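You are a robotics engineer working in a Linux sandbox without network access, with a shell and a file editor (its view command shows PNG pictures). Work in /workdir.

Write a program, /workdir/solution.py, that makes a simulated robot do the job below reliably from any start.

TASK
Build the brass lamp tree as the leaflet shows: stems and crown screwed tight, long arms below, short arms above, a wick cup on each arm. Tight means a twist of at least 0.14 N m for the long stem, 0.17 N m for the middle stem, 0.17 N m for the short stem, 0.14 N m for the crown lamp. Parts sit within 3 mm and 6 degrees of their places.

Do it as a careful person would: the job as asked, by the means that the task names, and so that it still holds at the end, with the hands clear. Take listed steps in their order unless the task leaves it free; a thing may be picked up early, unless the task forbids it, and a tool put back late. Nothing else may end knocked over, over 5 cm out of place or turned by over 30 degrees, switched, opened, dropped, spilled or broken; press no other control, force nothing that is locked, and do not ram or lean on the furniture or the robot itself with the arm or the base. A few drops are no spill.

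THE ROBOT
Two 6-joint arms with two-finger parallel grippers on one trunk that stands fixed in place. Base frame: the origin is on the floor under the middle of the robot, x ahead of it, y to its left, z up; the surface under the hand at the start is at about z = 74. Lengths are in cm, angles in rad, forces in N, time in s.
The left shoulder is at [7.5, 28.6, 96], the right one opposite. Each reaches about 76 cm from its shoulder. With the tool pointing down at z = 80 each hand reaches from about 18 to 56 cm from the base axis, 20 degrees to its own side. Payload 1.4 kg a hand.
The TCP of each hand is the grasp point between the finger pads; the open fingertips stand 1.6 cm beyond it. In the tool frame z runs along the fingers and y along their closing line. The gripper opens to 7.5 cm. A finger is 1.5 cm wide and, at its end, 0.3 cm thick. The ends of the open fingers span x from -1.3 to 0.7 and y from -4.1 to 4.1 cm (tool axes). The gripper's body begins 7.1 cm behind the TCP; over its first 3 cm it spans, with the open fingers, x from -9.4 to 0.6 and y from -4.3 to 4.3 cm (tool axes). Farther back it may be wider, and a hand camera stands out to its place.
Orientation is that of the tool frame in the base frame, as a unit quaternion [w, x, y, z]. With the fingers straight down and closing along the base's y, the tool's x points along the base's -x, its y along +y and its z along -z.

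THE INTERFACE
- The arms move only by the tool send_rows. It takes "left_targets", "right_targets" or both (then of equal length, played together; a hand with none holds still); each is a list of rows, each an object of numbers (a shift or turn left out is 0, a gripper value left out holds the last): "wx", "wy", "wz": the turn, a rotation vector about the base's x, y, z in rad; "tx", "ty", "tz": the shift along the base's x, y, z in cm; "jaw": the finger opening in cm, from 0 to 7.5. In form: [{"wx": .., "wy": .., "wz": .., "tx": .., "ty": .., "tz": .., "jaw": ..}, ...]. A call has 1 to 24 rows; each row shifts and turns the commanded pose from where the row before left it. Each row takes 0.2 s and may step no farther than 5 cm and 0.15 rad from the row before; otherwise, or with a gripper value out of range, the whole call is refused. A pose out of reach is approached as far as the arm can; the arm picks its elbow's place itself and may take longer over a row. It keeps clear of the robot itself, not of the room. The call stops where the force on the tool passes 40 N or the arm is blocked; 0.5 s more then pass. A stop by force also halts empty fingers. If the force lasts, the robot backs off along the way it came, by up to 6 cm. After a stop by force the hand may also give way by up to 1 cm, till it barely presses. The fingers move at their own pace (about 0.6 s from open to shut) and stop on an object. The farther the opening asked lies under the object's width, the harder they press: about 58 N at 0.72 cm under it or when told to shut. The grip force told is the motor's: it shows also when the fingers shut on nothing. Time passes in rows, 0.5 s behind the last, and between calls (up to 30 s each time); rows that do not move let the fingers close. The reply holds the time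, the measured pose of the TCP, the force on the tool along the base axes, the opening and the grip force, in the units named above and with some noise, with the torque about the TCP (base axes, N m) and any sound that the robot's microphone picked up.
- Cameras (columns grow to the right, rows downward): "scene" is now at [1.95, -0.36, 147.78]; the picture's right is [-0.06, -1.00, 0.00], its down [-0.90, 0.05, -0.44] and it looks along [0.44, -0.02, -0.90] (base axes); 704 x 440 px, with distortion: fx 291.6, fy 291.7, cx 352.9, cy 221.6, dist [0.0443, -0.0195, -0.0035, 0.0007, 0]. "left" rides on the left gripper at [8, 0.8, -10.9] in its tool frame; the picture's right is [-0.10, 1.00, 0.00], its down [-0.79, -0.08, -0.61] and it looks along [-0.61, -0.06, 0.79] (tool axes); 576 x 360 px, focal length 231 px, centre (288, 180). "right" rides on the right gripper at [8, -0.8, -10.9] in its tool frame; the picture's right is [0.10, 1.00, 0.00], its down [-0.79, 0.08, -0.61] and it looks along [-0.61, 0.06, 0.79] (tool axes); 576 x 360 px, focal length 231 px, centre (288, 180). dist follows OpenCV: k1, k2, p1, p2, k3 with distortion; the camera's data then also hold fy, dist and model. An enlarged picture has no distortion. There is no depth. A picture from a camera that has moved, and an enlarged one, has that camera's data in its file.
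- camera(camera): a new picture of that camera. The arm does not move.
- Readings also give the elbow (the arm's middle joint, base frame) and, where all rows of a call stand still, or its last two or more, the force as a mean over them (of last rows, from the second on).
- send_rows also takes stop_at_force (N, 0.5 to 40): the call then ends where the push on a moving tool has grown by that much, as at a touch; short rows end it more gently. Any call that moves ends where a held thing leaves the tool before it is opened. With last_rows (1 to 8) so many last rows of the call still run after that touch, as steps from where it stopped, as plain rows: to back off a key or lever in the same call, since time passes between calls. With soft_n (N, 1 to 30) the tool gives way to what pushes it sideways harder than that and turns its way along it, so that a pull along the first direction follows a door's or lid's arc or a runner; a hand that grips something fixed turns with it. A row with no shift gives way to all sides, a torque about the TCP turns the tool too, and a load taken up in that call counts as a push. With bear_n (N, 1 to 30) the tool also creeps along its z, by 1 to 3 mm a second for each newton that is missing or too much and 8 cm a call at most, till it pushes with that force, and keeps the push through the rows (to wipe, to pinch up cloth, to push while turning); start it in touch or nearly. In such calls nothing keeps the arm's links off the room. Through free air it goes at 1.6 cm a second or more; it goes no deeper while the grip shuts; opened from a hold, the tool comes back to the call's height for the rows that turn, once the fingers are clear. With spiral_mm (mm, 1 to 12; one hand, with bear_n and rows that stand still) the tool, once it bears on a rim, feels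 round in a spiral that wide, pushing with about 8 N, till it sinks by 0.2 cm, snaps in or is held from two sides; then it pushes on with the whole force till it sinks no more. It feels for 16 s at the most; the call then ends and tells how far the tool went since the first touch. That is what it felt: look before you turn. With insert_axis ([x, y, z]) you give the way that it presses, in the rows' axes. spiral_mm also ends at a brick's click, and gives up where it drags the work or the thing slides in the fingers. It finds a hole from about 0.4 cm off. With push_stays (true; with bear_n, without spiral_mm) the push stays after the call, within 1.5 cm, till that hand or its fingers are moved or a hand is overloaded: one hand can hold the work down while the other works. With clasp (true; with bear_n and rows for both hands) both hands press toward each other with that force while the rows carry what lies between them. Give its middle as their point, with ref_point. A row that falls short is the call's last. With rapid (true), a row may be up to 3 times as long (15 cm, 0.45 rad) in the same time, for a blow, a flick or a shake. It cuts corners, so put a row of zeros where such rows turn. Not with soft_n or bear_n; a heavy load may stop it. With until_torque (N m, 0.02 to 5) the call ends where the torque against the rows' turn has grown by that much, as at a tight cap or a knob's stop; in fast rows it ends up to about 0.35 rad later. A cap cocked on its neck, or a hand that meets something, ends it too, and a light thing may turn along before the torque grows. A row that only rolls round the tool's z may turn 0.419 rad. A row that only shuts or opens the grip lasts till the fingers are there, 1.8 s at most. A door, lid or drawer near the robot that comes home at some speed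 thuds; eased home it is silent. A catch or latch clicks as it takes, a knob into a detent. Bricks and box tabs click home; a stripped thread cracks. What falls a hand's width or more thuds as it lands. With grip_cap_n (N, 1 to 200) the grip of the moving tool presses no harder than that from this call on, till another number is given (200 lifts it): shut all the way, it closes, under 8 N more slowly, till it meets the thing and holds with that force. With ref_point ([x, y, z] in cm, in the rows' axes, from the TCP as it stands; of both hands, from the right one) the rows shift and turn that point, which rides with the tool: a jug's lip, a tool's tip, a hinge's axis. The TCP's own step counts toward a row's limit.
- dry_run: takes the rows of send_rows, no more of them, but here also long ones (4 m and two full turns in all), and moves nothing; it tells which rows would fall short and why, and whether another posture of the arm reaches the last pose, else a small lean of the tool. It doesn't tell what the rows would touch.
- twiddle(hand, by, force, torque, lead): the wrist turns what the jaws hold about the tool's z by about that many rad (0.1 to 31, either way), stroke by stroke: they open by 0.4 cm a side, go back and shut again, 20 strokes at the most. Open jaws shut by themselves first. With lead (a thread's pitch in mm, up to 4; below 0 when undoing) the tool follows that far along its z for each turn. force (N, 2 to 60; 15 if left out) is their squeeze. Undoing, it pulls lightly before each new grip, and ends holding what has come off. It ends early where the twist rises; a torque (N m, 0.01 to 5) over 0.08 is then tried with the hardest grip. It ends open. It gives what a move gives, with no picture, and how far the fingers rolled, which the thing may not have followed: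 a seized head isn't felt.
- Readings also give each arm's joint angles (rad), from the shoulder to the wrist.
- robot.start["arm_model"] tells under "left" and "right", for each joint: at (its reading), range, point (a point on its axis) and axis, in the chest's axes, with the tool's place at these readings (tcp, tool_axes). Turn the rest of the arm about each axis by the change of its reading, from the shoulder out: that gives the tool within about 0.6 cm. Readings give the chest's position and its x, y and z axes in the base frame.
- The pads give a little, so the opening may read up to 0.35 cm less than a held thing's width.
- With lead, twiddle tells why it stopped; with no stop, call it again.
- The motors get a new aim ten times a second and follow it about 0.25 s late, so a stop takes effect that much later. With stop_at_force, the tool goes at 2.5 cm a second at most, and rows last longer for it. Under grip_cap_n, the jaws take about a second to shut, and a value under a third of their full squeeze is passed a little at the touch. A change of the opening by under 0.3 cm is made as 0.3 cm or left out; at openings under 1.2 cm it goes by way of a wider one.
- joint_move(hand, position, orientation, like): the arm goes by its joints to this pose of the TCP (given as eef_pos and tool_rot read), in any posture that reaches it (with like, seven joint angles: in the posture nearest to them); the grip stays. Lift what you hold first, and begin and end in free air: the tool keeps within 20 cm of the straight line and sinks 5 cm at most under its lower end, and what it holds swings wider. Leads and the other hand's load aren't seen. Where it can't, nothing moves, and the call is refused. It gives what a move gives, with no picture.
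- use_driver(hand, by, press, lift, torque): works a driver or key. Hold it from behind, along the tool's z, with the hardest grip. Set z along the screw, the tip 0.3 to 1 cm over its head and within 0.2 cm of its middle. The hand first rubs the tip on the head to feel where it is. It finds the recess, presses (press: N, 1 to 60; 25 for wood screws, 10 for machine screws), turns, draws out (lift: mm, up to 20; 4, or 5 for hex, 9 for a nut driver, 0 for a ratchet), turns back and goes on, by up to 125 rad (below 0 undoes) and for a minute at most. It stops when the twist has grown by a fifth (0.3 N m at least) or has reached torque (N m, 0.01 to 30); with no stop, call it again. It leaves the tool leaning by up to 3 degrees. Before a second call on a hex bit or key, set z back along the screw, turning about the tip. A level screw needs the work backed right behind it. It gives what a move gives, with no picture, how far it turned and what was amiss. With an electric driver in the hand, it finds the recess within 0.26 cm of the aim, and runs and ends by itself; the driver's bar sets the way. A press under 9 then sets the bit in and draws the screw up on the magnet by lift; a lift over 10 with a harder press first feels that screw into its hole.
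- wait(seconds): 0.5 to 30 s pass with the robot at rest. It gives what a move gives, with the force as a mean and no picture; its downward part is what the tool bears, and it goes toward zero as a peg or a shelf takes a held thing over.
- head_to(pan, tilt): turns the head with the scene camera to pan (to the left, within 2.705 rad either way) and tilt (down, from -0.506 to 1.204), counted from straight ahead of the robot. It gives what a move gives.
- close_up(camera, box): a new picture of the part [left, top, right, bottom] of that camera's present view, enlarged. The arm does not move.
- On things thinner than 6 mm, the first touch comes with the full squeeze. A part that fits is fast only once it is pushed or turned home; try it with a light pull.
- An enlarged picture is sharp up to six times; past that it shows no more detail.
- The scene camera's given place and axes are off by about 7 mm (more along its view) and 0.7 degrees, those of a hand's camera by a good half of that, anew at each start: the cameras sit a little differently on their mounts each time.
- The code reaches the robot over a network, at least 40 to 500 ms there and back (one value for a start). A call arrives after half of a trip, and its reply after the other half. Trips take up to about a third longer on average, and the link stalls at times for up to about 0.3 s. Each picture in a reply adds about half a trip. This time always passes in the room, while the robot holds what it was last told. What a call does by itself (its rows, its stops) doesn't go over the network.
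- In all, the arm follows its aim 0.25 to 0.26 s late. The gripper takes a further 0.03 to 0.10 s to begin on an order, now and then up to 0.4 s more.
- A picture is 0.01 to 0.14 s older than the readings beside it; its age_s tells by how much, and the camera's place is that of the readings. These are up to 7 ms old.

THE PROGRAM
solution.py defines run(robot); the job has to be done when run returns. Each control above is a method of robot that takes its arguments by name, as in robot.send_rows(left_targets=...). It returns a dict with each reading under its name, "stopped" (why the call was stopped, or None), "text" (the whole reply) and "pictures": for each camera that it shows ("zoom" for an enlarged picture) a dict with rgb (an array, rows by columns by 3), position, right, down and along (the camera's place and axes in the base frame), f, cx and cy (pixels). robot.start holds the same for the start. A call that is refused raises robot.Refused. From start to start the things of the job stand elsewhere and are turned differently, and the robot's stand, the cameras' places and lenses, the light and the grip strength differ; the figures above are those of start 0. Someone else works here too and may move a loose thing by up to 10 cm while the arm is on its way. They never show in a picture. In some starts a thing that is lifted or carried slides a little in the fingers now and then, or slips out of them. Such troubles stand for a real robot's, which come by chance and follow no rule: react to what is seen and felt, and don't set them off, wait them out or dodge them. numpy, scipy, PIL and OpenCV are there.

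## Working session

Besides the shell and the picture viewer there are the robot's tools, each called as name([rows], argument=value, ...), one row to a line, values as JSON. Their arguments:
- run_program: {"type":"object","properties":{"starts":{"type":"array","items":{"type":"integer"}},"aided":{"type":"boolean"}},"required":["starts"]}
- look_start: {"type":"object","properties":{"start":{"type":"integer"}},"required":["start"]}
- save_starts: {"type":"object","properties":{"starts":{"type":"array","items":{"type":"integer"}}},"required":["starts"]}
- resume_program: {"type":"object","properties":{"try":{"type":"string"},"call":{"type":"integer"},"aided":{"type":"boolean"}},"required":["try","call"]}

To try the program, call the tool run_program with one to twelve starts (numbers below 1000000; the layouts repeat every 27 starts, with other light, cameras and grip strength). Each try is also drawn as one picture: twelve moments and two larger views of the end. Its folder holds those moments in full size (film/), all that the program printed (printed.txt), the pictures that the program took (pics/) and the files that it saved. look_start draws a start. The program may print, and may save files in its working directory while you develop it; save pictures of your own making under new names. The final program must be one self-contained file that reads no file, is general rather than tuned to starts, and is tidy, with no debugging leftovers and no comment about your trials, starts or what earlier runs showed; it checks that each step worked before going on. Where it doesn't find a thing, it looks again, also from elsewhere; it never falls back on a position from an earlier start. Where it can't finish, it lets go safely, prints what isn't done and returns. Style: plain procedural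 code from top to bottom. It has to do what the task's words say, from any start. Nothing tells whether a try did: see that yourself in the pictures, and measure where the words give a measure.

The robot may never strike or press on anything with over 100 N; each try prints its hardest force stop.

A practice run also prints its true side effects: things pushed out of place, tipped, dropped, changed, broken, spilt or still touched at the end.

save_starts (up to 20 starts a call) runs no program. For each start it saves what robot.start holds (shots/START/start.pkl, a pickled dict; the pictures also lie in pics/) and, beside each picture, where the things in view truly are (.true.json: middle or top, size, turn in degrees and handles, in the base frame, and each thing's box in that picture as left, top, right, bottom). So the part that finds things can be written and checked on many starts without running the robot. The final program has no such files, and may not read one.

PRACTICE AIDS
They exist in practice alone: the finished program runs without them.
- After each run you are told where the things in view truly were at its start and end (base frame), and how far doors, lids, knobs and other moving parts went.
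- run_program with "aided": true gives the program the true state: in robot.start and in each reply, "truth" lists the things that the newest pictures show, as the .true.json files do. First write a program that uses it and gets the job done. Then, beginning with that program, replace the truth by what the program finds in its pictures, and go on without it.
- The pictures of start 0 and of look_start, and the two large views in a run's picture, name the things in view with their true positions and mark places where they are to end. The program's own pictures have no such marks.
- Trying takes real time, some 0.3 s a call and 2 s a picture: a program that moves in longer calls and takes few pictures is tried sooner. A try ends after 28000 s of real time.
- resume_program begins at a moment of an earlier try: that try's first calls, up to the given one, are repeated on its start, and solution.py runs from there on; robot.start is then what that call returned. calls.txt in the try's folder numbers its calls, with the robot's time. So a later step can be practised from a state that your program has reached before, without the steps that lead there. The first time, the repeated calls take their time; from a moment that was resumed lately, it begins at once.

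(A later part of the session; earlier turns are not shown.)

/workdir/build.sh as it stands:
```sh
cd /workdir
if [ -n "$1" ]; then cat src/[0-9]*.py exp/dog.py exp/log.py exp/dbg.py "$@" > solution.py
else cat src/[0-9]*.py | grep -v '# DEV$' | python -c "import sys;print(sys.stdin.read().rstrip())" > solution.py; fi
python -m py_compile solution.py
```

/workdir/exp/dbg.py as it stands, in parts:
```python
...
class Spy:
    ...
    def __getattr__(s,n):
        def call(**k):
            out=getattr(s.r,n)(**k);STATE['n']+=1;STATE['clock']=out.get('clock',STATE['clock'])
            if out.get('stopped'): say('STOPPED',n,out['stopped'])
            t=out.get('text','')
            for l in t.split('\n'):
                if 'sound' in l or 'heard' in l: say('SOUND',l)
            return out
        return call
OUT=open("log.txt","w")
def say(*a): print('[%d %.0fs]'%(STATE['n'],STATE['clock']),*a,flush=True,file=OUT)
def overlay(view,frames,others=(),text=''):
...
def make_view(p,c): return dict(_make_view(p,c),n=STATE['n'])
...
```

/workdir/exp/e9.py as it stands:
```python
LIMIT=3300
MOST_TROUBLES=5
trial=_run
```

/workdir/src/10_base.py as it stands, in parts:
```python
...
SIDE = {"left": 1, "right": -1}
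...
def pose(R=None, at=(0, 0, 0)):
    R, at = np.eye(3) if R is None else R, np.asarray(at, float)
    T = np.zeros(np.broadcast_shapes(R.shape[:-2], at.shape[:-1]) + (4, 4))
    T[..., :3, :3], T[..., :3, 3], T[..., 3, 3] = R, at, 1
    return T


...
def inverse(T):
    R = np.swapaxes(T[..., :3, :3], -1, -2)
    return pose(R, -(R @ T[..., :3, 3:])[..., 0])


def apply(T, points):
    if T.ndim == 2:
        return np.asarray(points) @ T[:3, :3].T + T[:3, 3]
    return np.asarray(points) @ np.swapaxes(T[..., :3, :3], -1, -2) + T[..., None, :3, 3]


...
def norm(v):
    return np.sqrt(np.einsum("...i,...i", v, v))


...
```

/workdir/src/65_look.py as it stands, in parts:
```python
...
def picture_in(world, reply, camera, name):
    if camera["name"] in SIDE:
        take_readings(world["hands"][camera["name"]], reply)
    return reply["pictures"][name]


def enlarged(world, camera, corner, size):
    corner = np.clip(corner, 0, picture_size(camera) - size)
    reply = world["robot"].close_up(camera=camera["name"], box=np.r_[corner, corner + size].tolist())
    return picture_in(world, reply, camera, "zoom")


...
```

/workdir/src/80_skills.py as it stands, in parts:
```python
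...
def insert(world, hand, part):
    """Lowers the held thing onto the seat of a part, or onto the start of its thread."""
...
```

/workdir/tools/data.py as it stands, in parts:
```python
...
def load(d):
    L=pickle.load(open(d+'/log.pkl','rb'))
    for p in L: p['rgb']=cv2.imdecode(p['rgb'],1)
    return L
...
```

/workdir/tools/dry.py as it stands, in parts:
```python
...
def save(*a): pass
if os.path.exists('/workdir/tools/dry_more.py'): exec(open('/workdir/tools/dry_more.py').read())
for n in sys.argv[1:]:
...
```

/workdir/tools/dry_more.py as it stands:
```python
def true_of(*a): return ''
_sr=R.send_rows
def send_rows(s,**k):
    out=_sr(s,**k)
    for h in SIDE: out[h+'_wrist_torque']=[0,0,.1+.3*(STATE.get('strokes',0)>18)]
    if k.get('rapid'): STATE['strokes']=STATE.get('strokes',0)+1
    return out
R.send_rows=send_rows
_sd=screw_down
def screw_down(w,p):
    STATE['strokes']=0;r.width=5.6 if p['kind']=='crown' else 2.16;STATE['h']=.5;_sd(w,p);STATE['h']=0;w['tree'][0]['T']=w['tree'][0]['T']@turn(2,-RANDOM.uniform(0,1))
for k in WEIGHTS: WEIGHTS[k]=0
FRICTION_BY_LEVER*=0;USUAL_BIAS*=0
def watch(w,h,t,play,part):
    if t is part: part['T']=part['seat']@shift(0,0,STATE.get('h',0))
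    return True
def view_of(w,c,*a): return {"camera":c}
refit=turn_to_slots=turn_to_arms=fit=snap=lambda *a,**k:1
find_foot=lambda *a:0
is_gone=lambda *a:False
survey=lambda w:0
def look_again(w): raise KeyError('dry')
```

run_program(starts=[0,4,8,10,17,19], aided=true)

```text
start 0: the program ran to its end; ended at 6 s after 2 calls; force stops 0; side effects: none; picture: runs/021_start0/film.png
truly, at the start (base frame, cm): lamp foot middle [54.7, 0.5, 76.4], turned -87.0 degrees; four-slot hub middle [66.3, 27.1, 74.9], turned -12.0 degrees; long lamp arm middle [65.4, 5.7, 75.4], turned 54.0 degrees; wick cup middle [51.0, -10.9, 75.4], turned -21.0 degrees; long lamp arm middle [34.3, 1.9, 75.4], turned 154.0 degrees; wick cup middle [46.4, -44.8, 75.4], turned 95.0 degrees; long lamp arm middle [49.8, -21.6, 75.7], turned -178.0 degrees; wick cup middle [28.6, -5.0, 75.4], turned 0.0 degrees; long lamp arm middle [55.9, -16.0, 75.0], turned 85.0 degrees; wick cup middle [35.8, -36.2, 75.4], turned -179.0 degrees; three-slot hub middle [57.4, 11.0, 74.9], turned -90.0 degrees; short lamp arm middle [31.3, -25.8, 75.2], turned 101.0 degrees; wick cup middle [41.8, -36.8, 75.4], turned 92.0 degrees; short lamp arm middle [66.9, -10.9, 75.2], turned -57.0 degrees; wick cup middle [42.2, -30.5, 75.4], turned 32.0 degrees; short lamp arm middle [53.9, -44.4, 75.0], turned -144.0 degrees
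truly, at the end (base frame, cm): lamp foot middle [54.7, 0.5, 76.4], turned -87.0 degrees; four-slot hub middle [66.3, 27.1, 74.9], turned -12.0 degrees; long lamp arm middle [65.4, 5.7, 75.4], turned 54.0 degrees; wick cup middle [51.0, -10.9, 75.4], turned -21.0 degrees; long lamp arm middle [34.3, 1.9, 75.4], turned 154.0 degrees; wick cup middle [46.4, -44.8, 75.4], turned 95.0 degrees; long lamp arm middle [49.8, -21.6, 75.7], turned -178.0 degrees; wick cup middle [28.6, -5.0, 75.4], turned 0.0 degrees; long lamp arm middle [55.9, -16.0, 75.0], turned 85.0 degrees; wick cup middle [35.8, -36.2, 75.4], turned -179.0 degrees; three-slot hub middle [57.4, 11.0, 74.9], turned -90.0 degrees; short lamp arm middle [31.3, -25.8, 75.2], turned 101.0 degrees; wick cup middle [41.8, -36.8, 75.4], turned 92.0 degrees; short lamp arm middle [66.9, -10.9, 75.2], turned -57.0 degrees; wick cup middle [42.2, -30.5, 75.4], turned 32.0 degrees; short lamp arm middle [53.9, -44.4, 75.0], turned -144.0 degrees
KeyError('left_joint angles')

start 4: the program ran to its end; ended at 5 s after 2 calls; force stops 0; side effects: none; picture: runs/021_start4/film.png
truly, at the start (base frame, cm): lamp foot middle [43.4, -5.0, 76.4], turned -179.0 degrees; four-slot hub middle [44.4, 22.2, 74.9], turned 80.0 degrees; long lamp arm middle [53.7, -21.6, 75.9], turned -20.0 degrees; wick cup middle [42.4, -15.6, 75.4], turned 66.0 degrees; long lamp arm middle [67.0, -27.4, 75.4], turned -110.0 degrees; wick cup middle [31.9, -32.7, 75.4], turned -21.0 degrees; long lamp arm middle [55.6, -41.3, 76.2], turned -118.0 degrees; wick cup middle [46.3, -29.1, 75.4], turned 100.0 degrees; long lamp arm middle [67.8, -43.4, 75.4], turned 112.0 degrees; wick cup middle [32.3, -51.7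, 75.4], turned -94.0 degrees; three-slot hub middle [32.0, 2.1, 74.9], turned -164.0 degrees; short lamp arm middle [43.6, -52.1, 75.2], turned 89.0 degrees; wick cup middle [61.7, -0.8, 75.4], turned -129.0 degrees; short lamp arm middle [51.8, -54.6, 75.2], turned 102.0 degrees; wick cup middle [33.2, -5.1, 75.4], turned 159.0 degrees; short lamp arm middle [56.2, -51.7, 75.2], turned 100.0 degrees
truly, at the end (base frame, cm): lamp foot middle [43.4, -5.0, 76.4], turned -179.0 degrees; four-slot hub middle [44.4, 22.2, 74.9], turned 80.0 degrees; long lamp arm middle [53.7, -21.6, 75.9], turned -20.0 degrees; wick cup middle [42.4, -15.6, 75.4], turned 66.0 degrees; long lamp arm middle [67.0, -27.4, 75.4], turned -110.0 degrees; wick cup middle [31.9, -32.7, 75.4], turned -21.0 degrees; long lamp arm middle [55.6, -41.3, 76.2], turned -118.0 degrees; wick cup middle [46.3, -29.1, 75.4], turned 100.0 degrees; long lamp arm middle [67.8, -43.4, 75.4], turned 112.0 degrees; wick cup middle [32.3, -51.7, 75.4], turned -94.0 degrees; three-slot hub middle [32.0, 2.1, 74.9], turned -164.0 degrees; short lamp arm middle [43.6, -52.1, 75.2], turned 89.0 degrees; wick cup middle [61.7, -0.8, 75.4], turned -129.0 degrees; short lamp arm middle [51.8, -54.6, 75.2], turned 102.0 degrees; wick cup middle [33.2, -5.1, 75.4], turned 159.0 degrees; short lamp arm middle [56.2, -51.7, 75.2], turned 100.0 degrees
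KeyError('left_joint angles')

start 8: the program ran to its end; ended at 4 s after 2 calls; force stops 0; side effects: none; picture: runs/021_start8/film.png
truly, at the start (base frame, cm): lamp foot middle [53.2, -5.2, 76.4], turned 2.0 degrees; four-slot hub middle [33.7, -9.1, 74.9], turned -34.0 degrees; long lamp arm middle [68.4, -25.7, 75.4], turned -82.0 degrees; wick cup middle [43.1, -16.2, 75.4], turned 129.0 degrees; wick cup middle [64.0, -11.9, 75.4], turned -32.0 degrees; long lamp arm middle [31.8, -17.6, 75.4], turned -129.0 degrees; wick cup middle [32.3, -41.3, 75.4], turned 8.0 degrees; long lamp arm middle [65.2, -1.9, 75.4], turned -89.0 degrees; wick cup middle [61.8, -56.3, 75.4], turned 41.0 degrees; three-slot hub middle [37.1, 13.2, 74.9], turned 52.0 degrees; short lamp arm middle [49.3, -38.1, 75.2], turned -176.0 degrees; wick cup middle [36.0, -28.1, 75.4], turned -104.0 degrees; short lamp arm middle [53.8, -20.2, 75.1], turned 29.0 degrees; wick cup middle [39.5, -47.2, 75.4], turned 2.0 degrees; short lamp arm middle [47.3, -26.2, 75.2], turned 99.0 degrees; wick cup middle [42.5, -41.1, 75.4], turned 173.0 degrees
truly, at the end (base frame, cm): lamp foot middle [53.2, -5.2, 76.4], turned 2.0 degrees; four-slot hub middle [33.7, -9.1, 74.9], turned -34.0 degrees; long lamp arm middle [68.4, -25.7, 75.4], turned -82.0 degrees; wick cup middle [43.1, -16.2, 75.4], turned 129.0 degrees; wick cup middle [64.0, -11.9, 75.4], turned -32.0 degrees; long lamp arm middle [31.8, -17.6, 75.4], turned -129.0 degrees; wick cup middle [32.3, -41.3, 75.4], turned 8.0 degrees; long lamp arm middle [65.2, -1.9, 75.4], turned -89.0 degrees; wick cup middle [61.8, -56.3, 75.4], turned 41.0 degrees; three-slot hub middle [37.1, 13.2, 74.9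], turned 52.0 degrees; short lamp arm middle [49.3, -38.1, 75.2], turned -176.0 degrees; wick cup middle [36.0, -28.1, 75.4], turned -104.0 degrees; short lamp arm middle [53.8, -20.2, 75.1], turned 29.0 degrees; wick cup middle [39.5, -47.2, 75.4], turned 2.0 degrees; short lamp arm middle [47.3, -26.2, 75.2], turned 99.0 degrees; wick cup middle [42.5, -41.1, 75.4], turned 173.0 degrees
KeyError('left_joint angles')

start 10: the program ran to its end; ended at 4 s after 2 calls; force stops 0; side effects: none; picture: runs/021_start10/film.png
truly, at the start (base frame, cm): lamp foot middle [41.1, -6.6, 76.4], turned 169.0 degrees; four-slot hub middle [38.6, -26.7, 74.9], turned 7.0 degrees; long lamp arm middle [63.4, -24.4, 75.4], turned -9.0 degrees; wick cup middle [52.9, -6.4, 75.4], turned 75.0 degrees; long lamp arm middle [46.1, -24.5, 74.9], turned -115.0 degrees; wick cup middle [65.5, -9.4, 75.4], turned 163.0 degrees; long lamp arm middle [37.2, -48.4, 75.4], turned -42.0 degrees; wick cup middle [37.4, -34.5, 75.4], turned 163.0 degrees; three-slot hub middle [33.6, 11.9, 74.9], turned -136.0 degrees; short lamp arm middle [61.1, -19.5, 75.2], turned 164.0 degrees; wick cup middle [29.9, -22.4, 75.4], turned 122.0 degrees; short lamp arm middle [62.1, -34.2, 75.2], turned 160.0 degrees; wick cup middle [28.4, -3.5, 75.4], turned -18.0 degrees; short lamp arm middle [61.8, -43.7, 75.2], turned 147.0 degrees; wick cup middle [28.1, -40.3, 75.4], turned -90.0 degrees; long stem middle [46.4, 2.6, 75.3], turned -147.0 degrees
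truly, at the end (base frame, cm): lamp foot middle [41.1, -6.6, 76.4], turned 169.0 degrees; four-slot hub middle [38.6, -26.7, 74.9], turned 7.0 degrees; long lamp arm middle [63.4, -24.4, 75.4], turned -9.0 degrees; wick cup middle [52.9, -6.4, 75.4], turned 75.0 degrees; long lamp arm middle [46.1, -24.5, 74.9], turned -115.0 degrees; wick cup middle [65.5, -9.4, 75.4], turned 163.0 degrees; long lamp arm middle [37.2, -48.4, 75.4], turned -42.0 degrees; wick cup middle [37.4, -34.5, 75.4], turned 163.0 degrees; three-slot hub middle [33.6, 11.9, 74.9], turned -136.0 degrees; short lamp arm middle [61.1, -19.5, 75.2], turned 164.0 degrees; wick cup middle [29.9, -22.4, 75.4], turned 122.0 degrees; short lamp arm middle [62.1, -34.2, 75.2], turned 160.0 degrees; wick cup middle [28.4, -3.5, 75.4], turned -18.0 degrees; short lamp arm middle [61.8, -43.7, 75.2], turned 147.0 degrees; wick cup middle [28.1, -40.3, 75.4], turned -90.0 degrees; long stem middle [46.4, 2.6, 75.3], turned -147.0 degrees
KeyError('left_joint angles')

start 17: the program ran to its end; ended at 4 s after 2 calls; force stops 0; side effects: none; picture: runs/021_start17/film.png
truly, at the start (base frame, cm): lamp foot middle [60.5, 9.5, 76.4], turned 94.0 degrees; four-slot hub middle [36.6, 19.0, 74.9], turned 162.0 degrees; long lamp arm middle [36.9, 3.7, 75.4], turned 115.0 degrees; wick cup middle [44.0, 11.0, 75.4], turned 151.0 degrees; long lamp arm middle [52.1, -5.9, 75.4], turned 44.0 degrees; wick cup middle [41.8, -16.8, 75.4], turned -159.0 degrees; long lamp arm middle [41.0, -38.8, 75.4], turned -79.0 degrees; wick cup middle [32.8, -6.8, 75.4], turned 94.0 degrees; long lamp arm middle [67.1, -4.4, 75.4], turned 109.0 degrees; wick cup middle [68.7, -21.0, 75.4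], turned 15.0 degrees; three-slot hub middle [49.5, 28.2, 74.9], turned 75.0 degrees; short lamp arm middle [58.5, -41.7, 75.2], turned 67.0 degrees; wick cup middle [38.3, -24.1, 75.4], turned -113.0 degrees; short lamp arm middle [50.0, -40.6, 75.2], turned 12.0 degrees; wick cup middle [33.0, -34.8, 75.4], turned -123.0 degrees; short lamp arm middle [41.3, -6.5, 75.2], turned 172.0 degrees
truly, at the end (base frame, cm): lamp foot middle [60.5, 9.5, 76.4], turned 94.0 degrees; four-slot hub middle [36.6, 19.0, 74.9], turned 162.0 degrees; long lamp arm middle [36.9, 3.7, 75.4], turned 115.0 degrees; wick cup middle [44.0, 11.0, 75.4], turned 151.0 degrees; long lamp arm middle [52.1, -5.9, 75.4], turned 44.0 degrees; wick cup middle [41.8, -16.8, 75.4], turned -159.0 degrees; long lamp arm middle [41.0, -38.8, 75.4], turned -79.0 degrees; wick cup middle [32.8, -6.8, 75.4], turned 94.0 degrees; long lamp arm middle [67.1, -4.4, 75.4], turned 109.0 degrees; wick cup middle [68.7, -21.0, 75.4], turned 15.0 degrees; three-slot hub middle [49.5, 28.2, 74.9], turned 75.0 degrees; short lamp arm middle [58.5, -41.7, 75.2], turned 67.0 degrees; wick cup middle [38.3, -24.1, 75.4], turned -113.0 degrees; short lamp arm middle [50.0, -40.6, 75.2], turned 12.0 degrees; wick cup middle [33.0, -34.8, 75.4], turned -123.0 degrees; short lamp arm middle [41.3, -6.5, 75.2], turned 172.0 degrees
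KeyError('left_joint angles')

start 19: the program ran to its end; ended at 5 s after 2 calls; force stops 0; side effects: none; picture: runs/021_start19/film.png
truly, at the start (base frame, cm): lamp foot middle [29.8, 9.7, 76.4], turned -105.0 degrees; four-slot hub middle [45.5, 10.8, 74.9], turned 173.0 degrees; long lamp arm middle [44.7, -35.1, 75.4], turned 82.0 degrees; wick cup middle [36.3, -11.6, 75.4], turned -58.0 degrees; long lamp arm middle [55.3, -5.6, 75.4], turned -77.0 degrees; wick cup middle [25.8, -27.9, 75.4], turned -165.0 degrees; long lamp arm middle [48.0, -14.5, 75.4], turned -44.0 degrees; wick cup middle [37.9, -25.4, 75.4], turned 17.0 degrees; long lamp arm middle [25.6, -39.7, 75.4], turned 113.0 degrees; wick cup middle [27.6, -17.9, 75.4], turned 99.0 degrees; three-slot hub middle [31.1, 32.0, 74.9], turned -85.0 degrees; short lamp arm middle [59.4, -26.3, 75.2], turned -91.0 degrees; wick cup middle [49.2, -0.1, 75.4], turned -165.0 degrees; short lamp arm middle [56.4, -53.7, 75.2], turned 39.0 degrees; wick cup middle [35.1, -43.7, 75.4], turned -13.0 degrees; short lamp arm middle [60.1, -38.1, 75.2], turned 160.0 degrees
truly, at the end (base frame, cm): lamp foot middle [29.8, 9.7, 76.4], turned -105.0 degrees; four-slot hub middle [45.5, 10.8, 74.9], turned 173.0 degrees; long lamp arm middle [44.7, -35.1, 75.4], turned 82.0 degrees; wick cup middle [36.3, -11.6, 75.4], turned -58.0 degrees; long lamp arm middle [55.3, -5.6, 75.4], turned -77.0 degrees; wick cup middle [25.8, -27.9, 75.4], turned -165.0 degrees; long lamp arm middle [48.0, -14.5, 75.4], turned -44.0 degrees; wick cup middle [37.9, -25.4, 75.4], turned 17.0 degrees; long lamp arm middle [25.6, -39.7, 75.4], turned 113.0 degrees; wick cup middle [27.6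, -17.9, 75.4], turned 99.0 degrees; three-slot hub middle [31.1, 32.0, 74.9], turned -85.0 degrees; short lamp arm middle [59.4, -26.3, 75.2], turned -91.0 degrees; wick cup middle [49.2, -0.1, 75.4], turned -165.0 degrees; short lamp arm middle [56.4, -53.7, 75.2], turned 39.0 degrees; wick cup middle [35.1, -43.7, 75.4], turned -13.0 degrees; short lamp arm middle [60.1, -38.1, 75.2], turned 160.0 degrees
KeyError('left_joint angles')
```

```bash
cd /workdir && cat runs/021_start0/log.txt | tail -12; python - <<'E'
import pickle
L=pickle.load(open('/workdir/runs/007_start1/log.pkl','rb'))
print([ (l['tag'],list(l['read'])) for l in L[:3]]); print(L[0].keys())
E
cat runs/021_start0/calls.txt
```

```text
    return make_view(picture_in(world, world["robot"].camera(camera=camera["name"]), camera, camera["name"]), camera)
                     ~~~~~~~~~~^^^^^^^^^^^^^^^^^^^^^^^^^^^^^^^^^^^^^^^^^^^^^^^^^^^^^^^^^^^^^^^^^^^^^^^^^^^^^
  File "solution.py", line 1190, in picture_in
    take_readings(world["hands"][camera["name"]], reply)
    ~~~~~~~~~~~~~^^^^^^^^^^^^^^^^^^^^^^^^^^^^^^^^^^^^^^^
  File "solution.py", line 1042, in take_readings
    read = read_joints(reply, hand["side"])
  File "solution.py", line 1006, in read_joints
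    j, s = reply[side + "_joint angles"], SIDE[side]
           ~~~~~^^^^^^^^^^^^^^^^^^^^^^^^
KeyError: 'left_joint angles'
[2 5s] cpu 1
[('wide', ['stopped', 'taken', 'truth']), ('tile', ['stopped', '4.93 times; it has an f, cx and cy of its own', 'truth']), ('tile', ['stopped', '4.91 times; it has an f, cx and cy of its own', 'truth'])]
dict_keys(['position', 'right', 'down', 'along', 'f', 'cx', 'cy', 'fy', 'dist', 'model', 'age_s', 'rgb', 'tag', 'cam', 'box', 'read', 'cmd'])
1 4.8 s send_rows
2 5.2 s camera
```

```bash
cd /workdir && cat > /tmp/e1.py <<'E'
import sys;sys.path.insert(0,'/workdir/tools');from ed import *
fn('picture_in','')
sub('''    reply = world["robot"].close_up(camera=camera["name"], box=np.r_[corner, corner + size].tolist())
    return picture_in(world, reply, camera, "zoom")''','''    return world["robot"].close_up(camera=camera["name"], box=np.r_[corner, corner + size].tolist())["pictures"]["zoom"]''')
sub('''make_view(picture_in(world, world["robot"].camera(camera=camera["name"]), camera, camera["name"]), camera)''','''make_view(world["robot"].camera(camera=camera["name"])["pictures"][camera["name"]], camera)''')
s=open('/workdir/exp/dbg.py').read()
s=s.replace('''            t=out.get('text','')
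''','''            t=out.get('text','')
            if 'left_eef_pos' in out: STATE['last']=out
            elif k.get('camera') in SIDE and 'last' in STATE:
                h=k['camera'];P=lambda r:pose(Rotation.from_quat(np.roll(r[h+'_tool_rot'],-1)).as_matrix(),r[h+'_eef_pos']);p=list(out['pictures'].values())[0]
                m=apply(inverse(P(STATE['last'])),np.array(p['position'])+14*np.array(p['along']));STATE.setdefault(h,[]).append(m);d=m-np.median(STATE[h],0)
                if norm(d)>.06: say('  CREEP',h,(10*d).round(1))
''')
open('/workdir/exp/dbg.py','w').write(s)
E
python /tmp/e1.py; printf 'LIMIT=3300\nMOST_TROUBLES=4\ntrial=_run\n' > exp/e9.py; bash build.sh exp/e9.py; timeout 200 python tools/dry.py 4 | tail -2
```

```text
The lamp tree is built.
[461 1331s] cpu 14
```

run_program(starts=[4,10], aided=true)

```text
start 4: the program ran to its end; ended at 590 s after 426 calls; force stops 0; side effects: wj lamp crown is still touched; picture: runs/022_start4/film.png
truly, at the start (base frame, cm): lamp foot middle [43.4, -5.0, 76.4], turned -179.0 degrees; four-slot hub middle [44.4, 22.2, 74.9], turned 80.0 degrees; long lamp arm middle [53.7, -21.6, 75.9], turned -20.0 degrees; wick cup middle [42.4, -15.6, 75.4], turned 66.0 degrees; long lamp arm middle [67.0, -27.4, 75.4], turned -110.0 degrees; wick cup middle [31.9, -32.7, 75.4], turned -21.0 degrees; long lamp arm middle [55.6, -41.3, 76.2], turned -118.0 degrees; wick cup middle [46.3, -29.1, 75.4], turned 100.0 degrees; long lamp arm middle [67.8, -43.4, 75.4], turned 112.0 degrees; wick cup middle [32.3, -51.7, 75.4], turned -94.0 degrees; three-slot hub middle [32.0, 2.1, 74.9], turned -164.0 degrees; short lamp arm middle [43.6, -52.1, 75.2], turned 89.0 degrees; wick cup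 middle [61.7, -0.8, 75.4], turned -129.0 degrees; short lamp arm middle [51.8, -54.6, 75.2], turned 102.0 degrees; wick cup middle [33.2, -5.1, 75.4], turned 159.0 degrees; short lamp arm middle [56.2, -51.7, 75.2], turned 100.0 degrees
truly, at the end (base frame, cm): lamp foot middle [34.2, -36.8, 76.4], turned -81.0 degrees; four-slot hub middle [42.6, 27.0, 74.9], turned 86.0 degrees; long lamp arm middle [53.7, -21.6, 75.9], turned -20.0 degrees; wick cup middle [42.4, -15.6, 75.4], turned 66.0 degrees; long lamp arm middle [67.0, -27.4, 75.4], turned -110.0 degrees; long lamp arm middle [55.6, -41.3, 76.2], turned -118.0 degrees; wick cup middle [46.3, -29.1, 75.4], turned 100.0 degrees; long lamp arm middle [67.8, -43.4, 75.4], turned 112.0 degrees; wick cup middle [32.3, -51.7, 75.4], turned -94.0 degrees; three-slot hub middle [32.0, 2.1, 74.9], turned -164.0 degrees; short lamp arm middle [43.6, -52.1, 75.2], turned 89.0 degrees; wick cup middle [61.7, -0.8, 75.4], turned -129.0 degrees; short lamp arm middle [51.8, -54.6, 75.2], turned 102.0 degrees; wick cup middle [33.2, -5.1, 75.4], turned 159.0 degrees; short lamp arm middle [56.2, -51.7, 75.2], turned 100.0 degrees; wick cup middle [32.9, -21.5, 75.4], turned 47.0 degrees
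Trouble: the fingers missed the four-slot hub
Trouble: the fingers missed the four-slot hub
Trouble: the fingers missed the four-slot hub
Trouble: the fingers missed the four-slot hub
Not done: four-slot hub, middle stem, three-slot hub, short stem, long arm, long arm, long arm, long arm, short arm, short arm, short arm, crown, cup, cup, cup, cup, cup, cup, cup

start 10: the program ran to its end; ended at 1291 s after 670 calls; force stops 0; side effects: wj lamp arm1 is still touched; picture: runs/022_start10/film.png
truly, at the start (base frame, cm): lamp foot middle [41.1, -6.6, 76.4], turned 169.0 degrees; four-slot hub middle [38.6, -26.7, 74.9], turned 7.0 degrees; long lamp arm middle [63.4, -24.4, 75.4], turned -9.0 degrees; wick cup middle [52.9, -6.4, 75.4], turned 75.0 degrees; long lamp arm middle [46.1, -24.5, 74.9], turned -115.0 degrees; wick cup middle [65.5, -9.4, 75.4], turned 163.0 degrees; long lamp arm middle [37.2, -48.4, 75.4], turned -42.0 degrees; wick cup middle [37.4, -34.5, 75.4], turned 163.0 degrees; three-slot hub middle [33.6, 11.9, 74.9], turned -136.0 degrees; short lamp arm middle [61.1, -19.5, 75.2], turned 164.0 degrees; wick cup middle [29.9, -22.4, 75.4], turned 122.0 degrees; short lamp arm middle [62.1, -34.2, 75.2], turned 160.0 degrees; wick cup middle [28.4, -3.5, 75.4], turned -18.0 degrees; short lamp arm middle [61.8, -43.7, 75.2], turned 147.0 degrees; wick cup middle [28.1, -40.3, 75.4], turned -90.0 degrees; long stem middle [46.4, 2.6, 75.3], turned -147.0 degrees
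truly, at the end (base frame, cm): lamp foot middle [29.4, -7.4, 76.4], turned 104.0 degrees; four-slot hub middle [29.4, -7.3, 85.1], turned 127.0 degrees; long lamp arm middle [63.4, -24.4, 75.4], turned -9.0 degrees; wick cup middle [52.9, -6.4, 75.4], turned 75.0 degrees; long lamp arm middle [4.8, -48.2, 135.0], turned -68.0 degrees; wick cup middle [65.5, -9.4, 75.4], turned 163.0 degrees; long lamp arm middle [37.2, -48.4, 75.4], turned -42.0 degrees; wick cup middle [37.4, -34.5, 75.4], turned 163.0 degrees; long lamp arm middle [46.6, -42.4, 75.7], turned -171.0 degrees; wick cup middle [57.0, -53.9, 75.4], turned -127.0 degrees; three-slot hub middle [29.4, -7.3, 92.3], turned 29.0 degrees; short lamp arm middle [61.1, -19.5, 75.2], turned 164.0 degrees; wick cup middle [29.9, -22.4, 75.4], turned 122.0 degrees; short lamp arm middle [62.1, -34.2, 75.2], turned 160.0 degrees; wick cup middle [33.2, -52.2, 75.4], turned -37.0 degrees; short lamp arm middle [61.8, -43.7, 75.2], turned 147.0 degrees
Trouble: the short stem is not where it was
Trouble: row 1 steps farther than a row can; nothing moved
Trouble: row 1 steps farther than a row can; nothing moved
Trouble: row 1 steps farther than a row can; nothing moved
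Trouble: row 1 steps farther than a row can; nothing moved
Trouble: row 1 steps farther than a row can; nothing moved
Trouble: row 1 steps farther than a row can; nothing moved
Trouble: row 1 steps farther than a row can; nothing moved
Not done: long arm, long arm, long arm, long arm, short arm, short arm, short arm, crown, cup, cup, cup, cup, cup, cup, cup
```

```bash
cd /workdir; grep -v "  refit\|  home\|  watch" runs/022_start4/log.txt | cut -c1-230
```

```text
[45 62s] SITE right [ 34.8 -36.5] D 27.9 crowd 2.2 cost 8.2 [ 30.  20. 103.]
[45 62s] SAVED w45
[45 62s] PICK the cup right [ 32.1 -32.6  75.5] up 1.00 w 3.90 lean 1 cost 1.13
[54 76s]   jaw 3.53
[56 78s] SET DOWN [ 35.4 -13.5  74. ] up 1.00
[64 91s] PICK the foot right [43.7 -4.9 76.4] up 1.00 w 2.58 lean 0 cost 0.00
[72 103s]   jaw 2.62
[74 106s] SET DOWN [ 34.8 -36.5  74. ] up 1.00
[83 123s] SAVED w83
[83 123s] PICK the long stem left [59.6 29.4 75.3] up -0.01 w 2.78 lean 8 cost 1.81
[92 137s]   jaw 2.7
[94 139s] SET DOWN [47.3 -0.8 75.7] up -0.10
[101 150s] PICK the long stem right [44.2 -4.6 75.5] up -0.10 w 2.78 lean 32 cost 0.33
[108 165s]   CREEP right [0.3 0.3 0.6]
[115 173s]   jaw 2.7
[119 183s] INSERT long stem lean 63
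[143 206s]   over [-1.  -2.5  2.6] [-19. -14.  -0.] tcp [ 33.64 -37.79  82.88] jaw 2.70 F [1.1, 1.7, -2.2] M [-0.1, 0.14, 0.09]
[144 210s]   down [ 0.5  0.6 -5.7] [ 7.  2. -4.] tcp [ 33.51 -37.6   82.03] jaw 2.70 F [0.0, 1.6, 0.7] M [-0.06, 0.07, -0.08]
[145 212s]   pushed [ 0.4 -0.5 -5.8] [ 3. -2. -3.] tcp [ 33.58 -37.65  82.02] jaw 2.70 F [-1.4, 6.3, 5.4] M [0.0, 0.03, -0.07]
[150 215s] SEAT long stem [0.1 0.1 5.3] [ 1.  3. -3.]
[155 224s] SEAT long stem [ 0.  -0.   5.1] [ 3. -0. -3.]
[158 234s]   stroke 0 84 0.00 tcp [ 34.12 -36.72  84.78] jaw 2.09 F [3.9, -3.0, 1.1] M [-0.11, -0.02, 0.1] [ 12. -17.  12. -10.   2.  31.] 
[161 247s]   stroke 0 84 0.08 tcp [ 33.91 -36.9   84.72] jaw 2.09 F [0.9, -3.2, 0.7] M [-0.21, -0.5, 0.08] [ 14. -15.  12. -17.  14.  34.] 
[164 260s]   stroke 0 84 0.17 tcp [ 33.94 -36.91  84.65] jaw 2.09 F [2.1, -2.9, 0.4] M [-0.24, -0.44, 0.12] [ 17. -16.  14. -18.   9.  38.] 
[167 272s]   stroke 0 84 0.25 tcp [ 33.97 -36.86  84.55] jaw 2.09 F [1.7, -3.3, 2.7] M [-0.15, -0.39, 0.13] [ 13. -14.  11. -14.  12.  33.] 
[170 285s]   stroke 0 77 0.33 tcp [ 34.03 -37.04  84.41] jaw 2.09 F [2.7, -1.0, -0.2] M [-0.32, -0.46, 0.13] [ -0. -20.  13. -11.   8.  35.] 
[172 286s]   stroke 77 84 0.41 tcp [ 34.02 -36.84  84.39] jaw 2.09 F [1.9, -3.5, 0.0] M [-0.12, 0.0, 0.11] [ 14. -18.  11. -11.   8.  34.] [('lamp foot', [74.0, 78.8], -69.0, 0), ('four-slot', [74.0, 75.8], 80.0, 0), ('three-slo',
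[175 294s]   stroke 0 11 0.42 tcp [ 34.07 -36.79  84.36] jaw 2.09 F [-4.1, 1.3, 0.5] M [0.02, 0.19, 0.11] [ -1.  14. -18.   8.  -5.  32.] [('lamp foot', [74.0, 78.8], -69.0, 0), ('four-slot', [74.0, 75.8], 80.0, 0), ('three-slo', 
[177 296s]   stroke 11 22 0.43 tcp [ 34.12 -36.83  84.35] jaw 2.09 F [-3.3, 0.8, 1.3] M [0.22, 0.4, 0.11] [ -2.  17. -20.  12.  -5.  38.] [('lamp foot', [74.0, 78.8], -69.0, 0), ('four-slot', [74.0, 75.8], 80.0, 0), ('three-slo', 
[179 298s]   stroke 22 33 0.44 tcp [ 34.17 -36.87  84.33] jaw 2.09 F [-4.3, -0.1, -0.4] M [0.33, 0.19, 0.12] [ -1.  16. -19.  16.  -5.  32.] [('lamp foot', [74.0, 78.8], -69.0, 0), ('four-slot', [74.0, 75.8], 80.0, 0), ('three-slo
[181 301s]   stroke 33 44 0.45 tcp [ 34.18 -36.97  84.35] jaw 2.09 F [-3.2, -0.1, 0.1] M [0.2, -0.2, 0.12] [-0. -2. -4.  6. -1. 31.] [('lamp foot', [74.0, 78.8], -69.0, 0), ('four-slot', [74.0, 75.8], 80.0, 0), ('three-slo', [74.0
[183 303s]   stroke 44 55 0.46 tcp [ 34.21 -37.09  84.39] jaw 2.09 F [4.1, -1.4, -0.6] M [0.06, -0.32, 0.11] [  2. -23.  16.  -9.   1.  33.] [('lamp foot', [74.0, 78.8], -69.0, 0), ('four-slot', [74.0, 75.8], 80.0, 0), ('three-slo
[185 305s]   stroke 55 66 0.47 tcp [ 34.11 -37.12  84.35] jaw 2.09 F [2.7, -2.1, -0.4] M [-0.05, -0.49, 0.15] [  2. -22.  15.  -9.   6.  35.] [('lamp foot', [74.0, 78.8], -69.0, 0), ('four-slot', [74.0, 75.8], 80.0, 0), ('three-sl
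[187 307s]   stroke 66 77 0.48 tcp [ 33.99 -37.1   84.35] jaw 2.09 F [2.4, -1.6, -0.3] M [-0.15, -0.27, 0.16] [  4. -23.  18. -16.   7.  43.] [('lamp foot', [74.0, 78.8], -69.0, 0), ('four-slot', [74.0, 75.8], 80.0, 0), ('three-sl
[189 309s]   stroke 77 84 0.49 tcp [ 33.98 -36.86  84.33] jaw 2.09 F [4.4, -4.3, 1.4] M [0.03, 0.11, 0.29] [ 17. -18.  11. -10.   6.  50.] [('lamp foot', [74.0, 78.8], -69.0, 0), ('four-slot', [74.0, 75.8], 80.0, 0), ('three-slo',
[192 317s]   stroke 0 11 0.50 tcp [ 34.13 -36.69  84.24] jaw 2.09 F [-4.5, 1.5, -0.4] M [-0.05, 0.19, 0.6] [ -7.  16. -23.   7.  -3.  75.] [('lamp foot', [74.0, 78.8], -81.0, 0), ('four-slot', [74.0, 75.8], 80.0, 0), ('three-slo',
[197 324s] FOOT [0.77 0.77] [3.1 1.2 0. ]
[198 324s]   CREEP right [ 0.5  0.1 -0.4]
[200 324s] SEAT long stem [0.1 0.2 0.3] [ 0.  3. -0.]
[200 324s] SAVED w200
[200 324s] PICK the four-slot hub right [44.8 22.3 74.9] up 1.00 w 5.40 lean 38 cost 0.42
[222 364s]   jaw 0.0
[222 364s] TROUBLE the fingers missed the four-slot hub
[222 364s] SAVED t222
[243 380s] FOOT [0.79 0.79] [-1.  -1.2  0. ]
[246 386s] FOOT [0.77 0.77] [-0.1 -0.  -0. ]
[262 390s] SURVEY ['four-slot hub'] [('four-slot hub', array([44., 24., 75.]), np.float64(0.94))] [[84. 46. 75.]]
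[265 399s]   closer four-slot hub [43.6 23.8 74.9] 0.93 [0.9 0. ] [262.   0.]
[265 399s]   closer four-slot hub [43.6 23.8 74.9] 0.94 [0.9 0. ] [264.   0.]
[265 399s] SAVED w265
[265 399s] PICK the four-slot hub right [43.6 23.8 74.9] up 1.00 w 5.40 lean 47 cost 0.48
[287 441s]   jaw 0.0
[287 441s] TROUBLE the fingers missed the four-slot hub
[287 441s] SAVED t287
[308 457s] FOOT [0.79 0.79] [ 0.2  0.  -0. ]
[311 463s] FOOT [0.78 0.78] [-0.2 -0.  -0. ]
[327 468s] SURVEY ['four-slot hub'] [('four-slot hub', array([44., 24., 75.]), np.float64(0.93))] [[84. 46. 75.]]
[330 478s]   closer four-slot hub [43.5 23.8 74.9] 0.94 [0.91 0.4 ] [236.  14.]
[330 478s]   closer four-slot hub [43.5 23.8 74.8] 0.93 [0.91 0.39] [236.  14.]
[330 478s] SAVED w330
[330 478s] PICK the four-slot hub right [43.5 23.8 74.8] up 1.00 w 5.40 lean 43 cost 0.62
[352 521s]   jaw 0.0
[352 521s] TROUBLE the fingers missed the four-slot hub
[352 521s] SAVED t352
[373 531s] FOOT [0.78 0.78] [ 0.2  0.  -0. ]
[378 538s]   CREEP right [ 4.8 -7.5  1.8]
[378 538s] FOOT [0.78 0.78] [-0.2 -0.  -0. ]
[396 549s] SURVEY ['four-slot hub'] [('four-slot hub', array([43., 27., 75.]), np.float64(0.94))] [[84. 46. 75.]]
[398 554s]   closer four-slot hub [42.9 27.  75.2] 0.94 [0.88 0.9 ] [243. 280.]
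[398 554s]   closer four-slot hub [42.9 27.  75.2] 0.94 [0.88 0.9 ] [243. 280.]
[398 554s] SAVED w398
[398 554s] PICK the four-slot hub right [42.9 27.  75.2] up 1.00 w 5.40 lean 49 cost 0.80
[421 584s]   jaw 6.69
[421 584s] TROUBLE the fingers missed the four-slot hub
[421 584s] SAVED t421
[426 590s] cpu 28
```

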